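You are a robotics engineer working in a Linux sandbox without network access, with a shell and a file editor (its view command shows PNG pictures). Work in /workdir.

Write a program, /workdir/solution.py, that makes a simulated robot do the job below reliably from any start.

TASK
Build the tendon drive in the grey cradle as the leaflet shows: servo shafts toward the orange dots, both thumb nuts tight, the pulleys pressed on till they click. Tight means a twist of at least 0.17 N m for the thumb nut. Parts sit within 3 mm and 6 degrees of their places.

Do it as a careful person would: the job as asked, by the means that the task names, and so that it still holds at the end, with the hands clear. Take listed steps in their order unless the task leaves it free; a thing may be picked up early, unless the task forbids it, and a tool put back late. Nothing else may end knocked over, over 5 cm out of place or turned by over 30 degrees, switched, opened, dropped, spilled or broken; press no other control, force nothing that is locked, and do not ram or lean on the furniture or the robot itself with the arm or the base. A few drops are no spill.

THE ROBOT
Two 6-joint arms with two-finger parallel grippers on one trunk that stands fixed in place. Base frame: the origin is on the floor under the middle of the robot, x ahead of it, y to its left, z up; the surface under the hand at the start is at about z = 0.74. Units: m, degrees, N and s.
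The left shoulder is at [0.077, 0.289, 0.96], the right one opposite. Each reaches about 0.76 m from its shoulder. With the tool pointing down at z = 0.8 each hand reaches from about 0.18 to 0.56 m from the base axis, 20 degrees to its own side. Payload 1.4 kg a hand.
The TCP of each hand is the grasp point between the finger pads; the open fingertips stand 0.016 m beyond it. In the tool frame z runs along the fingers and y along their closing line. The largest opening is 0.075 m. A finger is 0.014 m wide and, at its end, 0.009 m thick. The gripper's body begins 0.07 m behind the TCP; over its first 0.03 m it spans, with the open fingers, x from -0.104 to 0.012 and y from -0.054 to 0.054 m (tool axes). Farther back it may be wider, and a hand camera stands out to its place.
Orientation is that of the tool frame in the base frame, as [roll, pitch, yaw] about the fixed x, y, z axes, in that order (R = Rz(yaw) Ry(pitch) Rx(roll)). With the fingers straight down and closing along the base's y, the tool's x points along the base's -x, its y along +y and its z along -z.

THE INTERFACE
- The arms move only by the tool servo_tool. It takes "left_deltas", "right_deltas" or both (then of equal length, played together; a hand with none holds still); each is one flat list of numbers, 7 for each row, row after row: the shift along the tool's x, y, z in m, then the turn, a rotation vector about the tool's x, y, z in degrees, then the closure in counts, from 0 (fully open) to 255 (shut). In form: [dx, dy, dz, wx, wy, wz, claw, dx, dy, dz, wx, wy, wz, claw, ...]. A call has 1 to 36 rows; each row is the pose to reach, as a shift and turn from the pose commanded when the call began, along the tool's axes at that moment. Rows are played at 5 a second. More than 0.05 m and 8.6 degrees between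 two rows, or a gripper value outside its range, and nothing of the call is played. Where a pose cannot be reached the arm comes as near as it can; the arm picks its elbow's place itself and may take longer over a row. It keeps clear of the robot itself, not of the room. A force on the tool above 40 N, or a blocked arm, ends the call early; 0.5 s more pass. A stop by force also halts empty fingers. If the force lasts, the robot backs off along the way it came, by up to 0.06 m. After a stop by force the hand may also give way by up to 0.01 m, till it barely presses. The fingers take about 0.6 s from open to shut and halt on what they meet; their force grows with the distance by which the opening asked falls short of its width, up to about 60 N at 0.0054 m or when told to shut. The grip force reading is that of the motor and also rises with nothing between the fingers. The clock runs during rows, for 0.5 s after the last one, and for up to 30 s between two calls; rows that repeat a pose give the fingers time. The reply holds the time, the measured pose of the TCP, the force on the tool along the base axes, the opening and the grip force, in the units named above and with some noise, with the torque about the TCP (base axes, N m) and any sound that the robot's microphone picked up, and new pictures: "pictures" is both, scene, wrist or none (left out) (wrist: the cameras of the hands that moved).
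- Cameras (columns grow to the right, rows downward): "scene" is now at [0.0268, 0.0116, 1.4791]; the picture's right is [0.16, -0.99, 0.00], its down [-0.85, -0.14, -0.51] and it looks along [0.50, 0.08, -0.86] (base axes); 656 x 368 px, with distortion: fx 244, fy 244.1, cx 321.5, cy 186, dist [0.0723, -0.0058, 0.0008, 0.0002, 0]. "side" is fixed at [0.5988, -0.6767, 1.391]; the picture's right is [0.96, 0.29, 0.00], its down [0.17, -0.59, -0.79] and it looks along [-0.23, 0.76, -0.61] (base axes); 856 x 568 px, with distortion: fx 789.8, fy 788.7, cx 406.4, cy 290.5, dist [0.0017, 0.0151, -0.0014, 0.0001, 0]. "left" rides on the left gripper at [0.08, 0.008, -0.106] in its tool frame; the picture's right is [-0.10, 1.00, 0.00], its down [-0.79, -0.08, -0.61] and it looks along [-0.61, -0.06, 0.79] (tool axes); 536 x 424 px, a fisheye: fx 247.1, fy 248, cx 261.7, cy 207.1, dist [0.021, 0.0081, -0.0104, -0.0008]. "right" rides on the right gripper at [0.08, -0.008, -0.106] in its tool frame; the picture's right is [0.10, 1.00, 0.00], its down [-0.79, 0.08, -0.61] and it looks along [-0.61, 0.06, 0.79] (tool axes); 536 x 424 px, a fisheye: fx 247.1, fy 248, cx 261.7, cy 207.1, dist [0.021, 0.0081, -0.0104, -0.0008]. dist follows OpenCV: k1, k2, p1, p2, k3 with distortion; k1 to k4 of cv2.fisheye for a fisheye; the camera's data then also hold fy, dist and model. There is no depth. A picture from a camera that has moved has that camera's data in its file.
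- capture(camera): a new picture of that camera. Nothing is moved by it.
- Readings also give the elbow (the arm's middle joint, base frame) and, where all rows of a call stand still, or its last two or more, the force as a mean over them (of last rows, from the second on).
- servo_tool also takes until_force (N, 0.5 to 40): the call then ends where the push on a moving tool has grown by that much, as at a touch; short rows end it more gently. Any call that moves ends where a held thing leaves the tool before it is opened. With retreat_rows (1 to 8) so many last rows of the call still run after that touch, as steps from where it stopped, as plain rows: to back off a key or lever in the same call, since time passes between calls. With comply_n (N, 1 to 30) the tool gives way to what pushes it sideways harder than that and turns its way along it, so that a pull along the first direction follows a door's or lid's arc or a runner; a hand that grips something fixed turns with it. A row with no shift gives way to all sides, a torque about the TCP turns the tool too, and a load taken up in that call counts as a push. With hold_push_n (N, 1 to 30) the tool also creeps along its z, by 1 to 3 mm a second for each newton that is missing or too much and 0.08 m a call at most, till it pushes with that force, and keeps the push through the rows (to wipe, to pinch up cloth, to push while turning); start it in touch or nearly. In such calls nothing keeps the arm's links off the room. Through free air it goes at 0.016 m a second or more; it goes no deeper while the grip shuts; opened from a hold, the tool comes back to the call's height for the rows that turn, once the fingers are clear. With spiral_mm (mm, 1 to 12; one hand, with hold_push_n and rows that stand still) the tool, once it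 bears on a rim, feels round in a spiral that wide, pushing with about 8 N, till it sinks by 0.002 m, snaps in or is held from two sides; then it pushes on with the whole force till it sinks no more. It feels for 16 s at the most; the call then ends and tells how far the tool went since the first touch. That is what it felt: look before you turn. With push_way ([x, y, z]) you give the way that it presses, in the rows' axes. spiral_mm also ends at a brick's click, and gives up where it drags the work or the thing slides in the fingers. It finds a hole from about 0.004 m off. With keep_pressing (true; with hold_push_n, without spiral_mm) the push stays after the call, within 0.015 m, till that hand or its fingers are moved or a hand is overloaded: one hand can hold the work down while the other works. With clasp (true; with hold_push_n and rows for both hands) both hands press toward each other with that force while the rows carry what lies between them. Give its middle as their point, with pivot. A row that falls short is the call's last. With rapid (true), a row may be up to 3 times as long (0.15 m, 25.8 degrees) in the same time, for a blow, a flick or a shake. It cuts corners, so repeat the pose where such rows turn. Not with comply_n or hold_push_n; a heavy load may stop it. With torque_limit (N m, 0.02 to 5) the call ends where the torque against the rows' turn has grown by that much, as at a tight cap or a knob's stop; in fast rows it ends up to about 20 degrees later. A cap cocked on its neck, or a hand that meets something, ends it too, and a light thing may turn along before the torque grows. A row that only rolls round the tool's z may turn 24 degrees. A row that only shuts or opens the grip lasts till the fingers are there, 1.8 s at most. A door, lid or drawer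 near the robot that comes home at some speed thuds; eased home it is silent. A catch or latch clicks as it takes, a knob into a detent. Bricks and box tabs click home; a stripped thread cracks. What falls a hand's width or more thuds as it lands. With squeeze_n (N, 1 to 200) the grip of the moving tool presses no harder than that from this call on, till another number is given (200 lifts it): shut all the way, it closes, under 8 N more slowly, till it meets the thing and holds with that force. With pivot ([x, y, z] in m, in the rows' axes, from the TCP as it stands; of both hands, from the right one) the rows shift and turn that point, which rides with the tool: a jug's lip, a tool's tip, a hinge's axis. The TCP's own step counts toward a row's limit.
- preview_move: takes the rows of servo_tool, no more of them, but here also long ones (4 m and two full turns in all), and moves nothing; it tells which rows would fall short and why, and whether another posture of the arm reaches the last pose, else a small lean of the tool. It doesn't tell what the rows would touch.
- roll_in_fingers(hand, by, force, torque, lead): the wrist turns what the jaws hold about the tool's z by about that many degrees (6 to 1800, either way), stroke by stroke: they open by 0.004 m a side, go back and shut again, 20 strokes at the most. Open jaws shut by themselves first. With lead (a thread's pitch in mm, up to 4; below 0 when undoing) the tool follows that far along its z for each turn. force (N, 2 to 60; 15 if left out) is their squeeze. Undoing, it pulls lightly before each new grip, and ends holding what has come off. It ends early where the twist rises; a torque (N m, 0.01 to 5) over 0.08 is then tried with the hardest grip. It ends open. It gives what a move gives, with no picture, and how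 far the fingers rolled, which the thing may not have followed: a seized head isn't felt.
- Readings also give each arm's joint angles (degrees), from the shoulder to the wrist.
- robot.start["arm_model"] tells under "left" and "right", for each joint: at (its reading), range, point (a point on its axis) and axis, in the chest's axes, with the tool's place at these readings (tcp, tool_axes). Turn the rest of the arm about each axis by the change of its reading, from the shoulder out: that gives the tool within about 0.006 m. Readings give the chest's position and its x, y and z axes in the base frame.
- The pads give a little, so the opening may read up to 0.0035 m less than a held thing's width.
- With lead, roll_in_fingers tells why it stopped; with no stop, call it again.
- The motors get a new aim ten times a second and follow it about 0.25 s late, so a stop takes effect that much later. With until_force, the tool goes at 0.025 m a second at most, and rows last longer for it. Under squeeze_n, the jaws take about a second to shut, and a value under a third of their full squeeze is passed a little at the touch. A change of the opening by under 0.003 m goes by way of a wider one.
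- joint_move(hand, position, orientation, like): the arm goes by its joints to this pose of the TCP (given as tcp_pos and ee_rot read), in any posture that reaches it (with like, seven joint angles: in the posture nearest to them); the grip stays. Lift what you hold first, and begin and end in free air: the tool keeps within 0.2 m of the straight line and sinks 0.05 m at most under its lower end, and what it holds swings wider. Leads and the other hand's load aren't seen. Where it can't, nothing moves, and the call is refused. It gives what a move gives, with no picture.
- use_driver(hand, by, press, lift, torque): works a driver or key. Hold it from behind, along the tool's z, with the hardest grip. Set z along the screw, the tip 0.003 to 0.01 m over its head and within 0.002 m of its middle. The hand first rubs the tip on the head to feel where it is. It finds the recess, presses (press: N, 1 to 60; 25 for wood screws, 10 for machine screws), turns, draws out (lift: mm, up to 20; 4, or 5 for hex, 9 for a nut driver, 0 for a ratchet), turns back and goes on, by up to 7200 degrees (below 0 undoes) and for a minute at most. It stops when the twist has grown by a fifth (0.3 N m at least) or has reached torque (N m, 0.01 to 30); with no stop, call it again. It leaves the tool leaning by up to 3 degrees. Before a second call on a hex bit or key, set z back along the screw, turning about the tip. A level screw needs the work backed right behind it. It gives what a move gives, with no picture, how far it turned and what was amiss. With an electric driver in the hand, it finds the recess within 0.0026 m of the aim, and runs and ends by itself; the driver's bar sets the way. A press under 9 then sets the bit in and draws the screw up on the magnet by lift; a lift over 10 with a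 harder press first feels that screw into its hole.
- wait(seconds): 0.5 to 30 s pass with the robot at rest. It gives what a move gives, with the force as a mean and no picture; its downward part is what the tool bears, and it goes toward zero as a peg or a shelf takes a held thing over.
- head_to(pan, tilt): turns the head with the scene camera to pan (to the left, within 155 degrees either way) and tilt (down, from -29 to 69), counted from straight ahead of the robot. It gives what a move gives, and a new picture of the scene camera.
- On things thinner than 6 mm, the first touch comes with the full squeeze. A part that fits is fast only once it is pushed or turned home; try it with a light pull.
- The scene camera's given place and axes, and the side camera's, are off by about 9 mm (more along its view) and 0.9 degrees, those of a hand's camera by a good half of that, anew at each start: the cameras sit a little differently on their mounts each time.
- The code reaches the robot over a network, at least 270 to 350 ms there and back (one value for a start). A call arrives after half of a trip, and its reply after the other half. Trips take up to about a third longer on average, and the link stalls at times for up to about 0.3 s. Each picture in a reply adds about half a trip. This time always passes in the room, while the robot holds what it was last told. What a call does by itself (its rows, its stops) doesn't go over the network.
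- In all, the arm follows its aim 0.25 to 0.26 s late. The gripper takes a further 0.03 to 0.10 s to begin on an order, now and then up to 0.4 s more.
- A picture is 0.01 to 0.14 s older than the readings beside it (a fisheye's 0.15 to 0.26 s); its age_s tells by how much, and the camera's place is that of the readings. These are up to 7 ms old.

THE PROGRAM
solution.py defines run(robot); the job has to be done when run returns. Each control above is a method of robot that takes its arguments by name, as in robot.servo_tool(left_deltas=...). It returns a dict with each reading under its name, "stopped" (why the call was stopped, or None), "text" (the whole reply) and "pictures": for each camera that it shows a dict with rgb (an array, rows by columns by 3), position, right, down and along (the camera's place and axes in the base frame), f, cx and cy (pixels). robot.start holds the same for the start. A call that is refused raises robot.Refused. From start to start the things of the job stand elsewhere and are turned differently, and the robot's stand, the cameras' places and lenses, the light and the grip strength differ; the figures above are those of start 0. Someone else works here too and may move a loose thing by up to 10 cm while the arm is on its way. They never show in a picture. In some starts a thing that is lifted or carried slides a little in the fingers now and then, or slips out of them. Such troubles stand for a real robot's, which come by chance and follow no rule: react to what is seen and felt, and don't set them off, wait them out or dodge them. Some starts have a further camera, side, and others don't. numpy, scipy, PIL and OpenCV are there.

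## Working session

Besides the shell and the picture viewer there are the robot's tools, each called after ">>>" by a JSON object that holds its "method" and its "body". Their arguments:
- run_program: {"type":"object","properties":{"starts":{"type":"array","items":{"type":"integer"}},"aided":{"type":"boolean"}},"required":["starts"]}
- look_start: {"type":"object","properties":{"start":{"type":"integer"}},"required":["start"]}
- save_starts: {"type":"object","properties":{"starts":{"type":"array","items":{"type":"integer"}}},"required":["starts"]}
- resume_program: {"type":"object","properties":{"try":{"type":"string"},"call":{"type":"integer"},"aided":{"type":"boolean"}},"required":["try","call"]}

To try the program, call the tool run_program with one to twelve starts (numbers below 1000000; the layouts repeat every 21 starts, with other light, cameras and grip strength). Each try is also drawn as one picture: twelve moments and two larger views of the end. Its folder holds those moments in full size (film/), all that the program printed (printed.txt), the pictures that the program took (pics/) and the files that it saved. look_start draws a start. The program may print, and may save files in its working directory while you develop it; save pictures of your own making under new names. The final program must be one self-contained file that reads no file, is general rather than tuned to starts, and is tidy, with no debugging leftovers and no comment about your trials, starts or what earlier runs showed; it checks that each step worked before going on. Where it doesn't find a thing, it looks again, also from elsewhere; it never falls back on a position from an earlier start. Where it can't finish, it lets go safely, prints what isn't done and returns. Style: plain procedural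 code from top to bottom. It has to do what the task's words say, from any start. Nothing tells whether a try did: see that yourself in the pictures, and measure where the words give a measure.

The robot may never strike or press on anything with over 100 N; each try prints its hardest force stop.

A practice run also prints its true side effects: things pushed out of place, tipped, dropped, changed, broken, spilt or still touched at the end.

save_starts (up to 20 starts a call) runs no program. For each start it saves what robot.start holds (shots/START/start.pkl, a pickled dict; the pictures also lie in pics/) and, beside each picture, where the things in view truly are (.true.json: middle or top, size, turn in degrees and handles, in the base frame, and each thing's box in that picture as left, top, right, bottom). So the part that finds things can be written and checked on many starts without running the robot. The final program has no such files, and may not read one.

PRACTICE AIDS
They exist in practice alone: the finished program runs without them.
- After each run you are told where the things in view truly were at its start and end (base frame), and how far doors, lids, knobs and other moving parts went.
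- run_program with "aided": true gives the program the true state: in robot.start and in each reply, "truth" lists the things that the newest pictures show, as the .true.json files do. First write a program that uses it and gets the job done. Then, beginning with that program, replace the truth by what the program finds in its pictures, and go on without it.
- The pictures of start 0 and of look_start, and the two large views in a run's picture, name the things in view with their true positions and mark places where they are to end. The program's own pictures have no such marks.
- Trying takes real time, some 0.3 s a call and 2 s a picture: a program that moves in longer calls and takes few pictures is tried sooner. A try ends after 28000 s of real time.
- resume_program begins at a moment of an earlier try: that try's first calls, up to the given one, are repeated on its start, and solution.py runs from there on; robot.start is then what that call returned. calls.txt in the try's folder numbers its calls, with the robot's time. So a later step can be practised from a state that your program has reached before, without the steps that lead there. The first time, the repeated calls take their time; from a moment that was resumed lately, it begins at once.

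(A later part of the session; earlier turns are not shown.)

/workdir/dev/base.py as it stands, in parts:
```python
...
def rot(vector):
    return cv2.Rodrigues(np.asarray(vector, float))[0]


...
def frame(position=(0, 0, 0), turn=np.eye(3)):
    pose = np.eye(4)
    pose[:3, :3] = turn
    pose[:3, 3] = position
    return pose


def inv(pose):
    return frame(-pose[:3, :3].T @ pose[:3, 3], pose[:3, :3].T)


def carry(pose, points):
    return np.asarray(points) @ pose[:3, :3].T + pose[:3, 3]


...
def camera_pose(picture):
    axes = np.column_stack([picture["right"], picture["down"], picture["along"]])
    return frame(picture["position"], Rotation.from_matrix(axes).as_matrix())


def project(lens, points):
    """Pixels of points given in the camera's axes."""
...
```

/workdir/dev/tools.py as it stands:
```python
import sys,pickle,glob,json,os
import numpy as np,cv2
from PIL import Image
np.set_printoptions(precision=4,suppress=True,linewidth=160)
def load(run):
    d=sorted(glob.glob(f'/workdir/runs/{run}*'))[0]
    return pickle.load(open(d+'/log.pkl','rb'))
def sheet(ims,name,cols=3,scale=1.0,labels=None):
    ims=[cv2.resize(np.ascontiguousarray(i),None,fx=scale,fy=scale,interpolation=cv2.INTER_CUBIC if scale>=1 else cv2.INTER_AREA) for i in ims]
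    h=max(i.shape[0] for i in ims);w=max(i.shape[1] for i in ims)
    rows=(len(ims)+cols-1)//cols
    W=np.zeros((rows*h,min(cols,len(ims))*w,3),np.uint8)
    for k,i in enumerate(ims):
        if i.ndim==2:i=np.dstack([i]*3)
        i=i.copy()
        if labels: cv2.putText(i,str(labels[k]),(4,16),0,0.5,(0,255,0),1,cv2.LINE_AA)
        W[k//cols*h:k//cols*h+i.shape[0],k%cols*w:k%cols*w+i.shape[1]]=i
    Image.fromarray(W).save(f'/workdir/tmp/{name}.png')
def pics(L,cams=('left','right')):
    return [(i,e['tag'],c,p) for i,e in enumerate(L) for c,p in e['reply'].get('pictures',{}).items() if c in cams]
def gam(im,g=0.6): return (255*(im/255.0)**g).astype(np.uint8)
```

View /workdir/tmp/a.png

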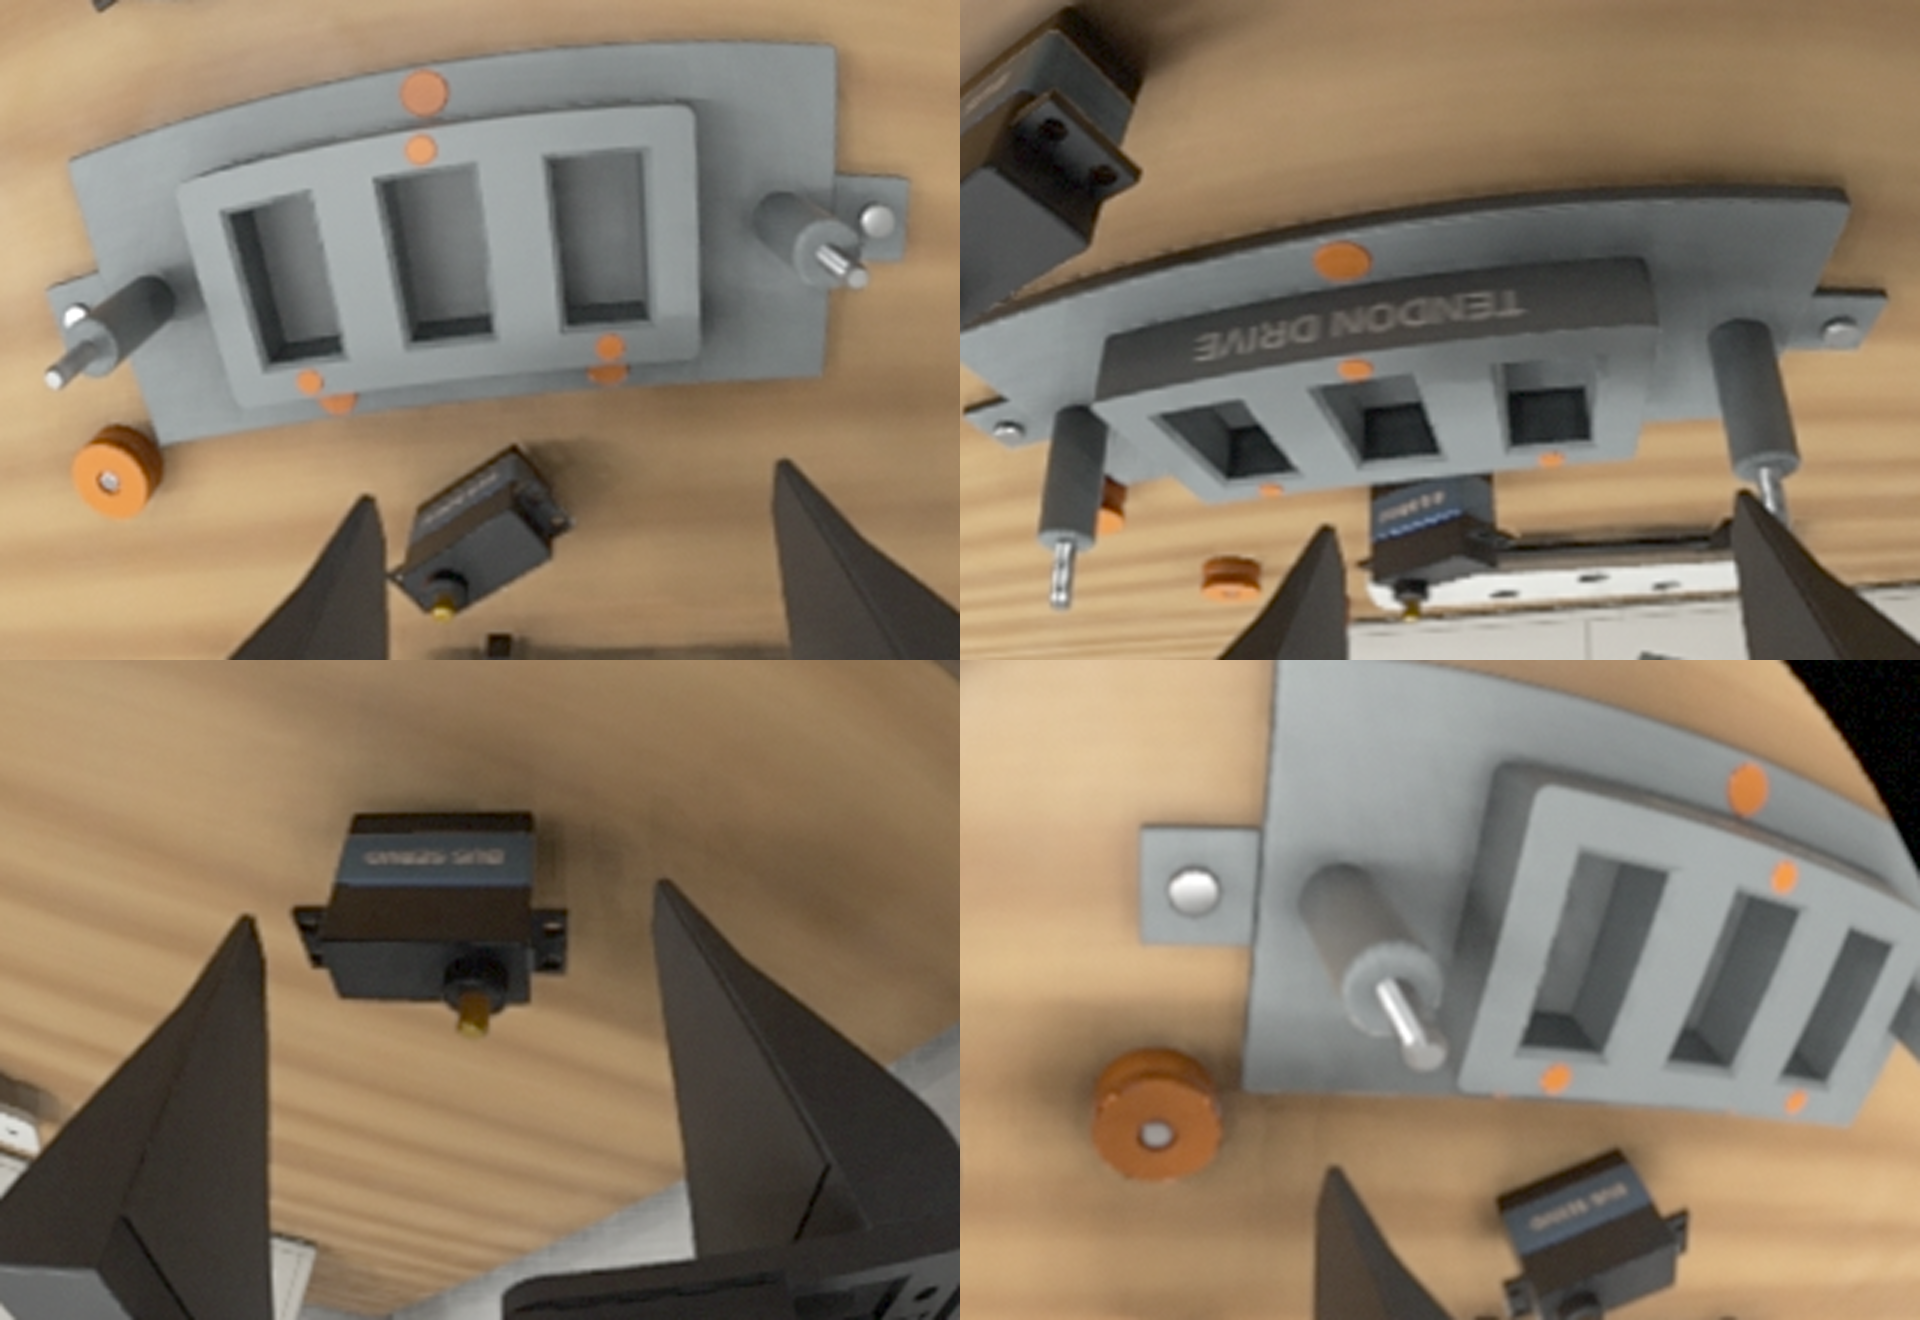

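View /workdir/tmp/b.png

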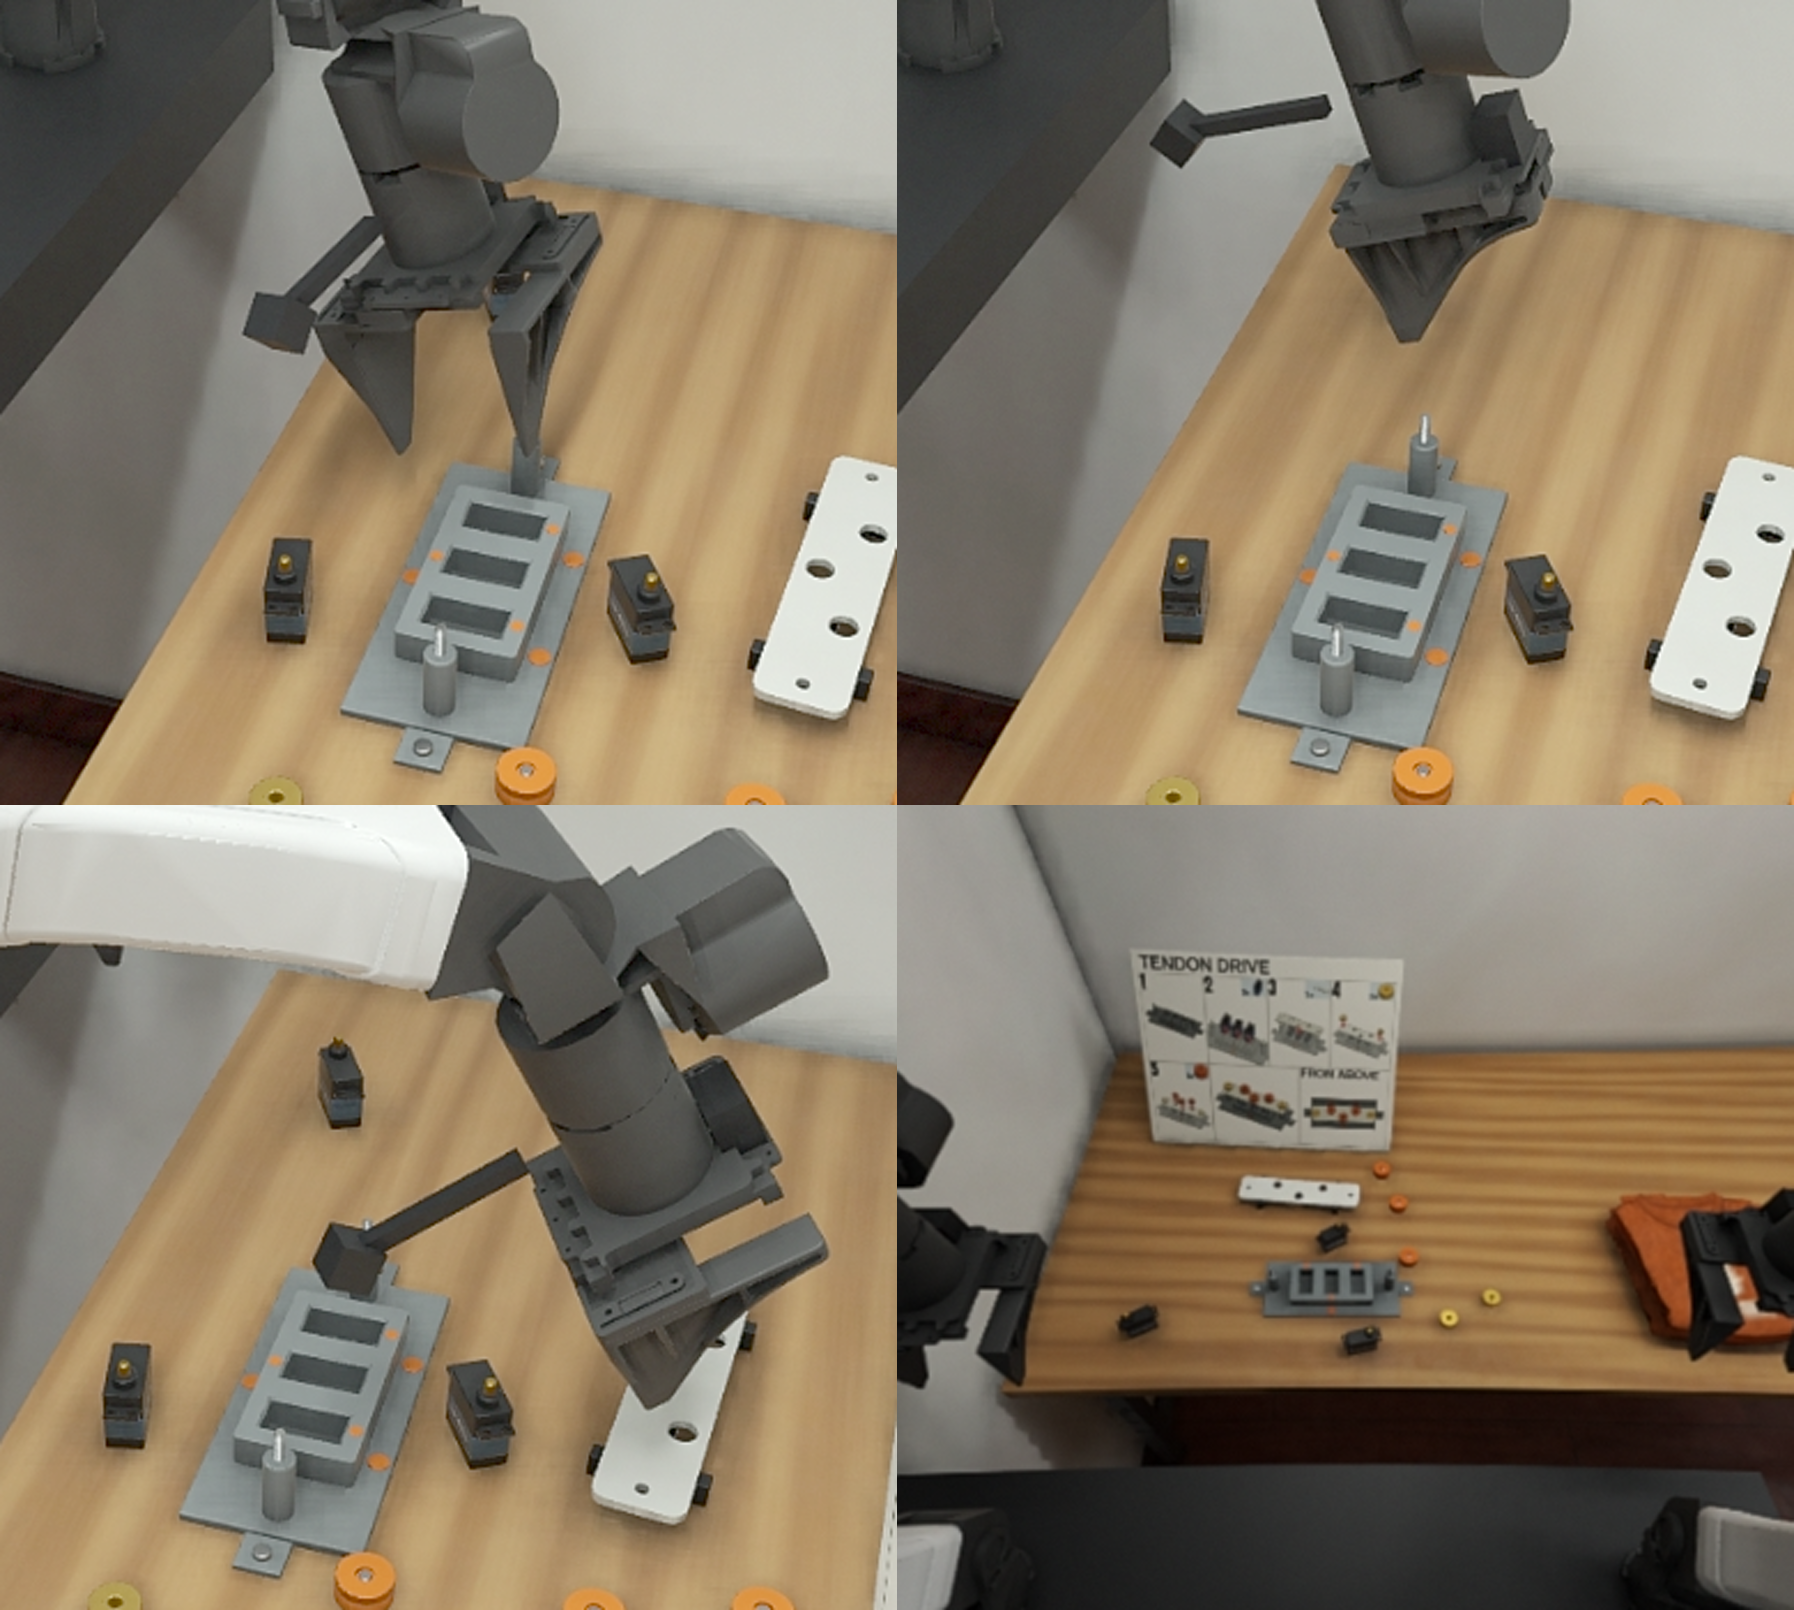

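```bash
cd /workdir/dev; cat > vis.py <<'E'


# ---------------------------------------------------------------- shapes

WOOD, GREY, ORANGE, WHITE, BLACK, BRASS, STEEL, HIDDEN = range(8)
TINTS = np.array([[165, 120, 70], [113, 118, 116], [205, 100, 35], [205, 205, 198], [30, 29, 28], [160, 128, 42], [170, 170, 168], [30, 29, 28]], float)


def box(x, y, z, paint=HIDDEN, holes=(), corner=0.0):
    """A box between the given bounds in mm; edges are left out within `corner` of its upright edges."""
    return {"lo": np.array([x[0], y[0], z[0]]) / 1e3, "hi": np.array([x[1], y[1], z[1]]) / 1e3,
            "round": False, "paint": paint, "holes": holes, "corner": corner / 1e3}


def rod(x, y, radius, z, paint=HIDDEN, holes=()):
    return dict(box((x - radius, x + radius), (y - radius, y + radius), z, paint, holes), round=True)


def span(shape, eye, rays):
    """Where the rays enter and leave a shape, and the axes of the faces that they cross there."""
    a, b = (shape["lo"] - eye) / rays, (shape["hi"] - eye) / rays
    near, far = np.minimum(a, b), np.maximum(a, b)
    if shape["round"]:
        off = eye[:2] - (shape["lo"][:2] + shape["hi"][:2]) / 2
        flat, toward = (rays[:, :2] ** 2).sum(1), rays[:, :2] @ off
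        square = toward ** 2 - flat * (off @ off - (shape["hi"][0] - shape["lo"][0]) ** 2 / 4)
        root = np.sqrt(np.maximum(square, 0))
        near[:, :2] = ((-toward - root) / flat)[:, None]
        far[:, :2] = np.where(square > 0, (root - toward) / flat, -1.0)[:, None]
    return near.max(1), far.min(1), near.argmax(1), far.argmin(1)


def cast(bodies, eye, rays):
    """Depth, paint and face (2 is level) of what each ray meets first; the table lies behind all."""
    depth, paint, face = np.full(len(rays), 9.0), np.full(len(rays), WOOD), np.full(len(rays), 2)
    for body in bodies:
        pose = body["pose"]
        origin, ways = (eye - pose[:3, 3]) @ pose[:3, :3], rays @ pose[:3, :3] + 1e-12
        bounds = {"lo": np.min([s["lo"] for s in body["shapes"]], 0), "hi": np.max([s["hi"] for s in body["shapes"]], 0), "round": False}
        enter, leave, _, _ = span(bounds, origin, ways)
        some = np.flatnonzero((enter < leave) & (leave > 0))
        if not len(some):
            continue
        ways = ways[some]
        for shape in body["shapes"]:
            enter, leave, axis, _ = span(shape, origin, ways)
            for hole in shape["holes"]:
                begin, end, _, wall = span(hole, origin, ways)
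                through = (begin <= enter) & (enter < end)
                enter, axis = np.where(through, end, enter), np.where(through, wall, axis)
            hit = (enter < leave) & (enter > 0) & (enter < depth[some])
            depth[some[hit]], paint[some[hit]], face[some[hit]] = enter[hit], shape["paint"], axis[hit]
    return depth, paint, face


def outline(shapes, eye, step):
    """Points on the shapes' edges and on their outlines as seen from eye, with the edges' directions."""
    points, ways = [], []

    def line(a, b, margin):
        length = np.linalg.norm(b - a)
        count = int((length - 2 * margin) / step)
        if count > 0:
            share = (margin + (np.arange(count) + 0.5) / count * (length - 2 * margin)) / length
            points.append(a + share[:, None] * (b - a))
            ways.append(np.tile((b - a) / length, (count, 1)))

    for solid in shapes:
        for shape in (solid, *solid["holes"]):
            lo, hi = shape["lo"], shape["hi"]
            levels = max(lo[2], solid["lo"][2]), min(hi[2], solid["hi"][2])
            if shape["round"]:
                middle, radius = (lo + hi) / 2, (hi[0] - lo[0]) / 2
                angles = np.linspace(0, 2 * np.pi, max(10, int(2 * np.pi * radius / step)), endpoint=False)
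                for z in levels[levels[1] - levels[0] < 0.0006:]:
                    points.append(np.column_stack([middle[0] + radius * np.cos(angles), middle[1] + radius * np.sin(angles), np.full(len(angles), z)]))
                    ways.append(np.column_stack([-np.sin(angles), np.cos(angles), 0 * angles]))
                off = eye[:2] - middle[:2]
                spread = np.arccos(min(1.0, radius / (np.linalg.norm(off) + 1e-9)))
                posts = [middle[:2] + radius * np.array([np.cos(a), np.sin(a)]) for a in np.arctan2(off[1], off[0]) + np.array([-spread, spread])]
            else:
                posts = [np.array(p) for p in ((lo[0], lo[1]), (hi[0], lo[1]), (hi[0], hi[1]), (lo[0], hi[1]))]
                for z in levels:
                    for k in range(4):
                        line(np.append(posts[k - 1], z), np.append(posts[k], z), shape["corner"] + 0.0005)
            if shape is solid and shape["corner"] < 0.001:
                for post in posts:
                    line(np.append(post, levels[0]), np.append(post, levels[1]), 0.0003)
    return np.vstack(points), np.vstack(ways)


# ---------------------------------------------------------------- fitting shapes to a picture

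def contrast_table():
    """For each pair of paints, the mix of red, green and blue that rises by about one from the first to the second."""
    table = np.zeros((8, 8, 3))
    for a in range(7):
        for b in range(7):
            one, other = TINTS[a], TINTS[b]
            mix = other / np.linalg.norm(other) - one / np.linalg.norm(one)
            if BLACK in (a, b) or np.linalg.norm(mix) < 0.04:
                mix = other - one
            if a != b:
                table[a, b] = mix / (mix @ (other - one))
    return table


CONTRAST = contrast_table()


def edges_of(view, body, others, pixels=4.0):
    """The edges of a body that the camera should see: body points, normals in the picture, colour mixes, weights."""
    eye, pose, lens = view["pose"][:3, 3], body["pose"], view["lens"]
    own_eye = (eye - pose[:3, 3]) @ pose[:3, :3]
    own, ways = outline(body["shapes"], own_eye, pixels * np.linalg.norm(own_eye) / lens["f"])
    points, ways = carry(pose, own), ways @ pose[:3, :3].T
    to_camera = inv(view["pose"])
    spot = project(lens, carry(to_camera, points))
    keep = in_picture(view, spot) & (carry(to_camera, points)[:, 2] > 0.02)
    own, points, ways, spot = own[keep], points[keep], ways[keep], spot[keep]
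    reach = np.linalg.norm(points - eye, axis=1)
    rays = (points - eye) / reach[:, None]
    aside = np.cross(rays, ways)
    clear = np.linalg.norm(aside, axis=1)
    aside /= clear[:, None] + 1e-9
    along = project(lens, carry(to_camera, points + 1e-4 * ways)) - spot
    normal = along[:, ::-1] * [1, -1] / (np.linalg.norm(along, axis=1)[:, None] + 1e-12)
    normal *= np.sign(((project(lens, carry(to_camera, points + 1e-4 * aside)) - spot) * normal).sum(1))[:, None]
    fan = np.concatenate([rays + aside * k / lens["f"] for k in (0, -0.4, 0.4, -2.5, 2.5)])
    depth, paint, face = (v.reshape(5, -1) for v in cast([body] + others, eye, fan))
    keep = (depth[0] > reach - 0.0006) & (clear > 0.25) & (paint != HIDDEN).all(0) & (depth[1:3].min(0) < reach + 0.004)
    mix = CONTRAST[paint[1], paint[2]]
    weight = np.where((paint[1] == paint[3]) & (paint[2] == paint[4]), 1.0, 0.3)
    crease = (paint[1] == paint[2]) & ((face[1] == 2) != (face[2] == 2)) & (paint[1] != BLACK)
    mix[crease] = (np.where(face[2] == 2, 2.5, -2.5) / TINTS[paint[1]].sum(1))[crease, None]
    weight[crease] *= np.where((face[1] == face[3]) & (face[2] == face[4]), 0.6, 0.2)[crease]
    keep &= mix.any(1)
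    return own[keep], normal[keep], mix[keep], weight[keep]


def in_picture(view, spot, margin=5):
    rows, columns = view["rgb"].shape[:2]
    inside = (spot[:, 0] > margin) & (spot[:, 0] < columns - margin) & (spot[:, 1] > margin) & (spot[:, 1] < rows - margin)
    if view["lens"]["model"] == "fisheye":
        inside &= np.hypot(spot[:, 0] - view["lens"]["cx"], spot[:, 1] - view["lens"]["cy"]) < 1.06 * view["lens"]["f"] - margin
    return inside


def find_edges(view, spot, normal, mix, radius):
    """How far along its normal each edge really lies, and how strong it is there."""
    steps = np.arange(-radius - 1.5, radius + 1.6, 0.5)
    profile = 0
    for slide in (-1.0, 0.0, 1.0):
        at = (spot + slide * normal[:, ::-1] * [1, -1])[:, None] + steps[:, None] * normal[:, None]
        profile = profile + cv2.remap(view["rgb"], at.astype(np.float32), None, cv2.INTER_LINEAR, borderMode=cv2.BORDER_REPLICATE) / 3
    level = np.einsum("nkc,nc->nk", profile, mix)
    rise = (level[:, 4:] + level[:, 3:-1] - level[:, 1:-3] - level[:, :-4]) / 2
    left, middle, right, steps = rise[:, :-2], rise[:, 1:-1], rise[:, 2:], steps[3:-3]
    peaks = np.where((middle >= left) & (middle > right) & (middle > 0), middle, 0)
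    best = (np.minimum(peaks, 0.5) * np.exp(-0.8 * (steps / radius) ** 2)).argmax(1)
    n = np.arange(len(spot))
    left, middle, right = left[n, best], middle[n, best], right[n, best]
    return steps[best] + 0.25 * np.clip((right - left) / (2 * middle - left - right + 1e-9), -1, 1), peaks[n, best]


def nudged(pose, about, step):
    """The pose shifted by step[:3] and turned by step[3:], both in the frame `about`."""
    return about @ frame(step[:3], rot(step[3:])) @ inv(about) @ pose


def slopes(view, points, normal, about):
    """How each edge moves along its normal in the picture when its point is nudged in the frame `about`."""
    to_camera = inv(view["pose"])
    spot = project(view["lens"], carry(to_camera, points))
    pull = np.column_stack([((project(view["lens"], carry(to_camera, points + 1e-5 * axis)) - spot) * normal).sum(1) / 1e-5 for axis in about[:3, :3].T])
    return np.hstack([pull, np.cross(carry(inv(about), points), pull)])
E
cat > models.py <<'E'
def cradle_shapes(p):
    pockets=[box((-p['pl'],p['pl']),(y-p['pw'],y+p['pw']),(p['floor'],40)) for y in (-p['pitch'],0,p['pitch'])]
    S=[box((-p['bw'],p['bw']),(-p['bl'],p['bl']),(0,p['bh']),GREY),
       box((-p['kw'],p['kw']),(-p['kl'],p['kl']),(p['bh'],p['kh']),GREY,pockets,corner=3)]
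    for s in (-1,1):
        S+=[box((-p['tw'],p['tw']),sorted((s*p['bl'],s*p['tl'])),(0,p['th']),GREY),
            rod(0,s*p['sy'],p['postr'],(p['bh'],p['posth']),GREY),rod(0,s*p['sy'],p['studr'],(p['posth'],p['studh']),STEEL)]
    for s,y in ((1,-1),(-1,0),(1,1)):
        S+=[rod(s*p['d1x'],y*p['pitch'],p['d1r'],(p['bh'],p['bh']+0.3),ORANGE),rod(s*p['d2x'],y*p['pitch'],p['d2r'],(p['kh'],p['kh']+0.3),ORANGE)]
    return S
CR=dict(pl=21.5,pw=11.5,floor=4,pitch=38,bw=46,bl=100,bh=4,kw=31,kl=61,kh=22,tw=12,tl=122,th=2,sy=85,postr=7.5,posth=44,studr=2.5,studh=62,d1x=39,d1r=5,d2x=26,d2r=3)
def servo_shapes(p):
    return [box((-p['l'],p['l']),(-p['w'],p['w']),(0,p['h']),BLACK),box((-p['el'],p['el']),(-p['ew'],p['ew']),(p['e0'],p['e1']),BLACK),
            rod(p['sx'],0,p['br'],(p['h'],p['bh']),BLACK),rod(p['sx'],0,p['sr'],(p['bh'],p['sh']),BRASS)]
SV=dict(l=20,w=10,h=38,el=27,ew=9.5,e0=27,e1=29.5,sx=10,br=6,bh=43,sr=3,sh=50)
def plate_shapes(p):
    holes=[rod(s*p['hx'],y*p['pitch'],p['hr'],(-1,9)) for s,y in ((1,-1),(-1,0),(1,1))]+[rod(0,s*p['sy'],p['sr'],(-1,9)) for s in (-1,1)]
    return [box((-p['w'],p['w']),(-p['l'],p['l']),(0,p['h']),WHITE,holes,corner=7)]
PL=dict(w=23,l=98,h=5,hx=10,pitch=38,hr=7,sy=85,sr=3.2)
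def pulley_shapes(p):
    return [rod(0,0,p['r'],(0,p['f0']),ORANGE),rod(0,0,p['gr'],(p['f0'],p['f1']),ORANGE),rod(0,0,p['r'],(p['f1'],p['h']),ORANGE)]
PU=dict(r=14,h=14,f0=4.5,f1=9.5,gr=11)
def nut_shapes(p):
    return [rod(0,0,p['r'],(0,p['h']),BRASS)]
NU=dict(r=12.5,h=13)
E
cat > vtools.py <<'E'
from tools import *
exec(open('/workdir/dev/base.py').read()+open('/workdir/dev/vis.py').read()+open('/workdir/dev/models.py').read())
def mkview(p):
    rgb=p['rgb'].astype(np.float32)
    r,g,b=rgb.transpose(2,0,1)
    m=(r>1.15*g)&(r<1.75*g)&(g>1.2*b)&(r>70)
    gain=TINTS[0]/np.median(rgb[m],0)
    return dict(rgb=(rgb*gain).astype(np.float32),raw=p['rgb'],lens={k:p[k] for k in ('f','fy','cx','cy','dist','model')},pose=camera_pose(p))
def overlay(view,bodies,others=(),scale=3,crop=None,g=0.7,pixels=2.5):
    im=cv2.resize(gam(view['raw'],g),None,fx=scale,fy=scale,interpolation=cv2.INTER_CUBIC)
    allp=[]
    for b in bodies:
        own,n,mix,w=edges_of(view,b,[o for o in list(bodies)+list(others) if o is not b],pixels)
        uv=project(view['lens'],carry(inv(view['pose'])@b['pose'],own));allp.append(uv)
        for (u,v),ww in zip((uv+0.5)*scale-0.5,w): cv2.circle(im,(int(u*16),int(v*16)),14,(0,255,0) if ww>0.9 else (0,160,255),-1,cv2.LINE_AA,4)
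    if crop is not None:
        allp=np.vstack(allp);c=((allp.min(0)+allp.max(0))/2*scale).astype(int) if len(allp) else np.array([0,0])
        x=int(np.clip(c[0]-crop[0]//2,0,im.shape[1]-crop[0]));y=int(np.clip(c[1]-crop[1]//2,0,im.shape[0]-crop[1]))
        im=im[y:y+crop[1],x:x+crop[0]]
    return im
def coarse(view,body,others,R=30,step=2):
    own,n,mix,w=edges_of(view,body,others,5)
    uv=project(view['lens'],carry(inv(view['pose'])@body['pose'],own))
    sm=cv2.GaussianBlur(view['rgb'],(0,0),1.5);gy,gx=np.gradient(sm,axis=(0,1))
    sh=np.stack(np.meshgrid(np.arange(-R,R+1,step),np.arange(-R,R+1,step)),-1).reshape(-1,2)
    at=(uv[:,None]+sh[None]).astype(np.float32)
    r=np.einsum('nkc,nc->nk',cv2.remap(gx,at,None,1),mix*n[:,:1])+np.einsum('nkc,nc->nk',cv2.remap(gy,at,None,1),mix*n[:,1:])
    sc=w@np.clip(r,-0.03,0.12)/w.sum();s=sh[sc.argmax()]
    return s,sc.max(),own,n
def fitcam(view,bodies,others=(),radii=(8,6,4,3,2,2),sig=np.r_[[0.02]*3,[0.1]*3],R=30):
    about=view['pose']@frame([0,0,0.13])
    if R:
        s,sc,own,n=coarse(view,bodies[0],list(bodies[1:])+list(others),R)
        J=-slopes(view,carry(bodies[0]['pose'],own),n,about)
        view['pose']=nudged(view['pose'],about,np.linalg.solve(J.T@J/len(J)+np.diag(1/sig**2),J.T@(n@s)/len(J)))
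    for rad in radii:
        Js,ds,ws=[],[],[]
        for b in bodies:
            own,n,mix,w=edges_of(view,b,[o for o in list(bodies)+list(others) if o is not b],3)
            if not len(own): continue
            pts=carry(b['pose'],own);uv=project(view['lens'],carry(inv(view['pose']),pts))
            d,st=find_edges(view,uv,n,mix,rad)
            Js.append(-slopes(view,pts,n,about));ds.append(d);ws.append(w*np.clip(st/0.25,0,1)**2)
        J=np.vstack(Js);d=np.concatenate(ds);w=np.concatenate(ws);x=np.zeros(6)
        for k in range(5):
            ww=w/(1+((d-J@x)/(rad/4))**2)
            x=np.linalg.solve(J.T@(J*ww[:,None])+np.diag(1/sig**2),J.T@(ww*d))
        view['pose']=nudged(view['pose'],about,x)
    e=d-J@x
    return np.sqrt((ww*e*e).sum()/ww.sum()),(w*(abs(e)<0.7)).sum()/len(w)
E
cat > ../tmp/t2.py <<'E'
import sys;sys.path.insert(0,'/workdir/dev')
from vtools import *
L=load('004')
cr=dict(shapes=cradle_shapes(CR),pose=frame([0.43,0.03,0.74]))
ims=[]
for i,c in ((4,'left'),(5,'left'),(7,'left'),(9,'left'),(12,'left'),(15,'side')):
    v=mkview(L[i]['reply']['pictures'][c]);print(fitcam(v,[cr]))
    ims.append(overlay(v,[cr],crop=(960,640)))
sheet(ims,'a',2)
E
cd ..; time python3 tmp/t2.py
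```

```text
Traceback (most recent call last):
  File "/workdir/tmp/t2.py", line 7, in <module>
    v=mkview(L[i]['reply']['pictures'][c]);print(fitcam(v,[cr]))
                                                 ~~~~~~^^^^^^^^
  File "/workdir/dev/vtools.py", line 33, in fitcam
    s,sc,own,n=coarse(view,bodies[0],list(bodies[1:])+list(others),R)
               ~~~~~~^^^^^^^^^^^^^^^^^^^^^^^^^^^^^^^^^^^^^^^^^^^^^^^^
  File "/workdir/dev/vtools.py", line 22, in coarse
    own,n,mix,w=edges_of(view,body,others,5)
                ~~~~~~~~^^^^^^^^^^^^^^^^^^^^
  File "<string>", line 207, in edges_of
  File "<string>", line 167, in outline
TypeError: slice indices must be integers or None or have an __index__ method

real	0m1.377s
user	0m0.972s
sys	0m0.321s
```

View /workdir/tmp/a.png

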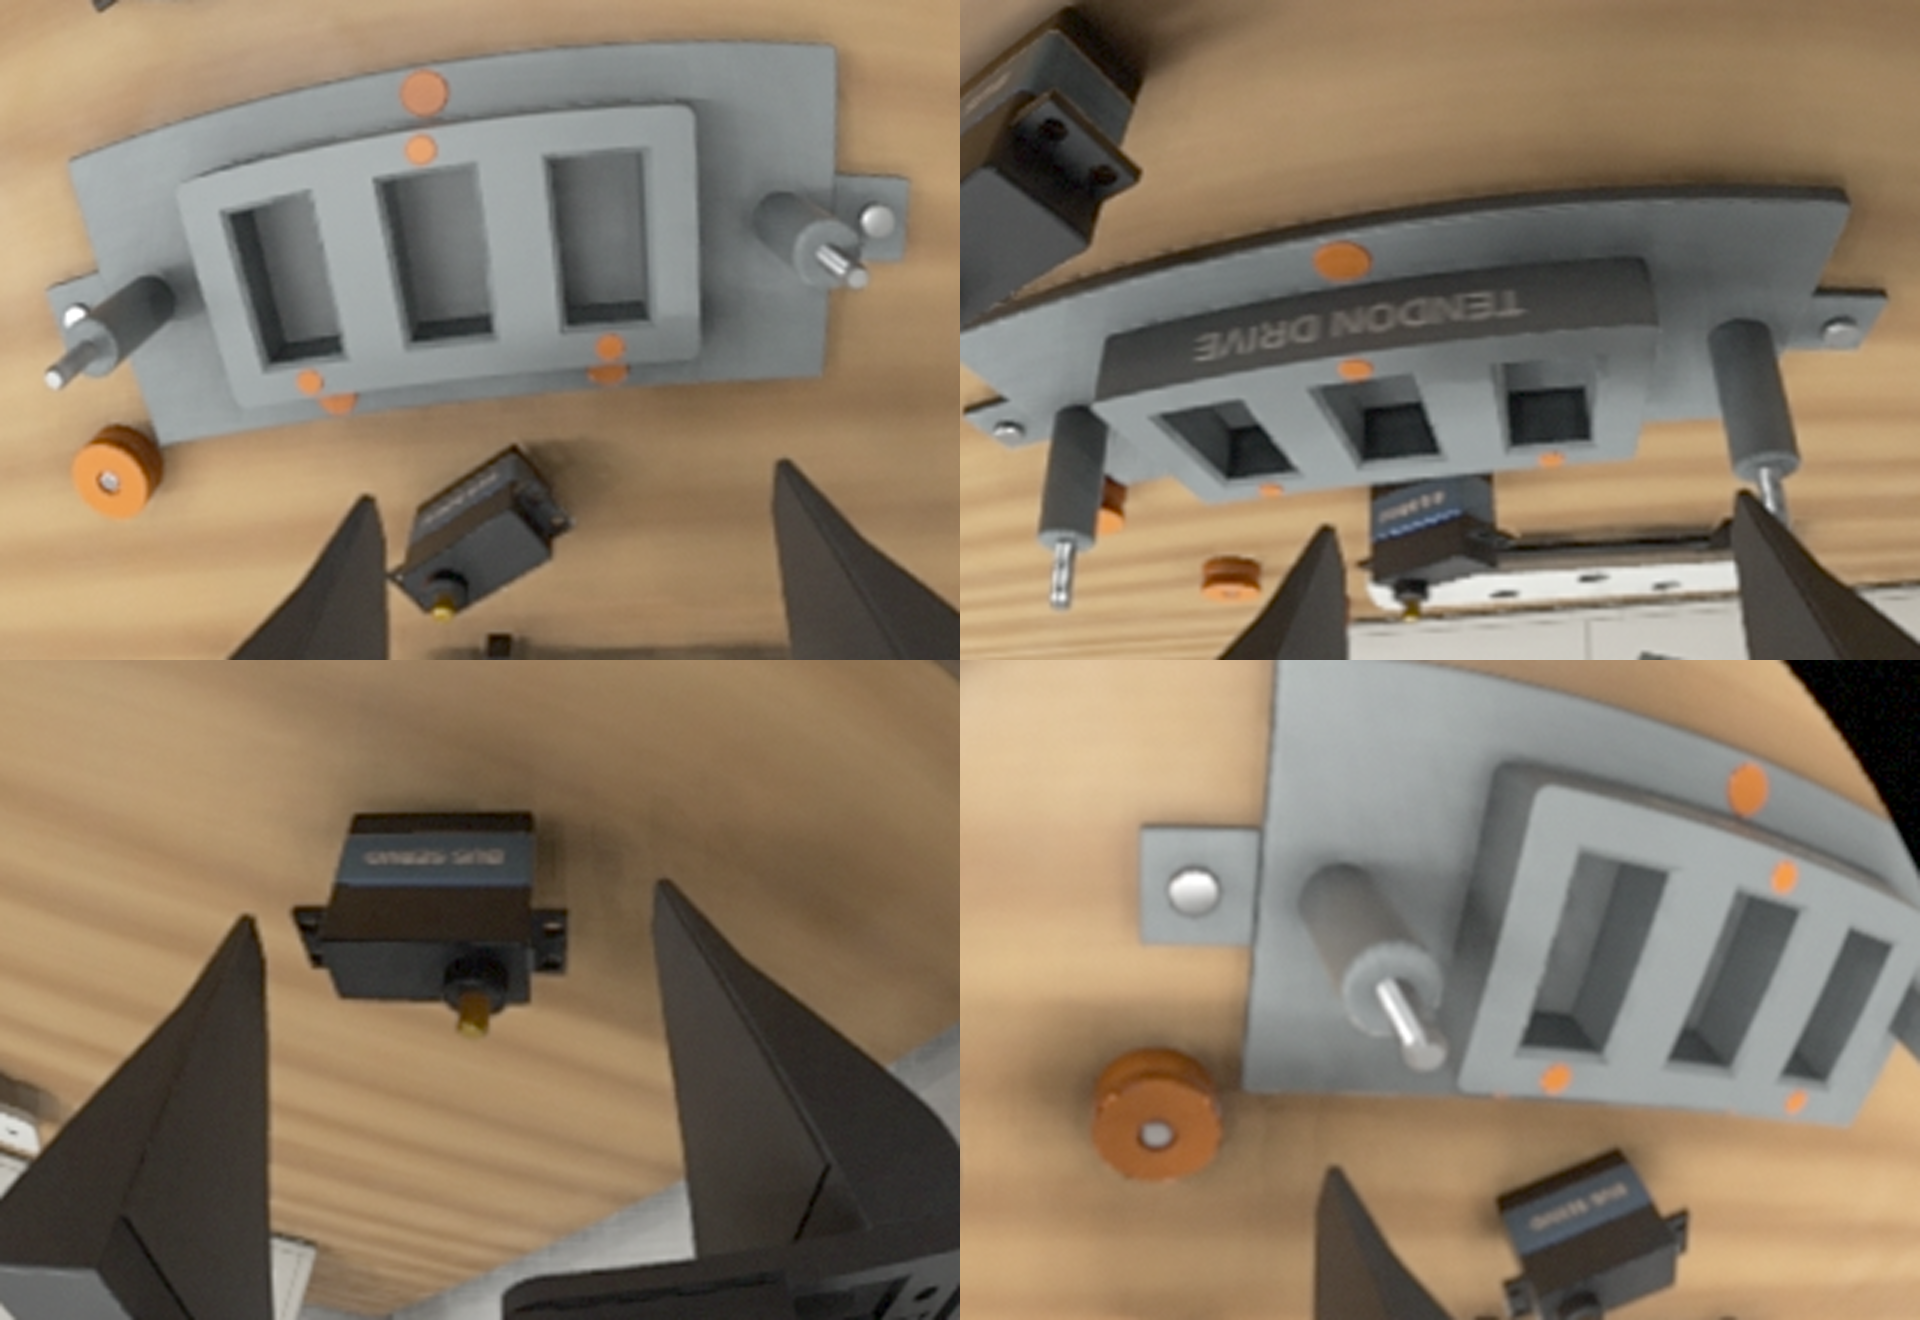

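```bash
cd /workdir; sed -i 's/for z in levels\[levels\[1\] - levels\[0\] < 0.0006:\]:/for z in levels if levels[1] - levels[0] > 0.0006 else levels[1:]:/' dev/vis.py; sed -i 's/sheet(ims,.a.,2)/sheet(ims,"a",2,0.8)/' tmp/t2.py; time python3 tmp/t2.py
```

```text
(np.float64(0.3457834052834679), np.float64(0.48416957476031186))
(np.float64(0.4201369466227378), np.float64(0.4282882480321657))
(np.float64(0.4162299299605786), np.float64(0.4700037303656954))
(np.float64(0.37151567268937774), np.float64(0.4288093549493206))
(np.float64(0.4425207164808532), np.float64(0.2617382980254891))
(np.float64(0.36064765080194316), np.float64(0.4665746372961068))
real	0m4.973s
user	0m5.299s
sys	0m0.320s
```

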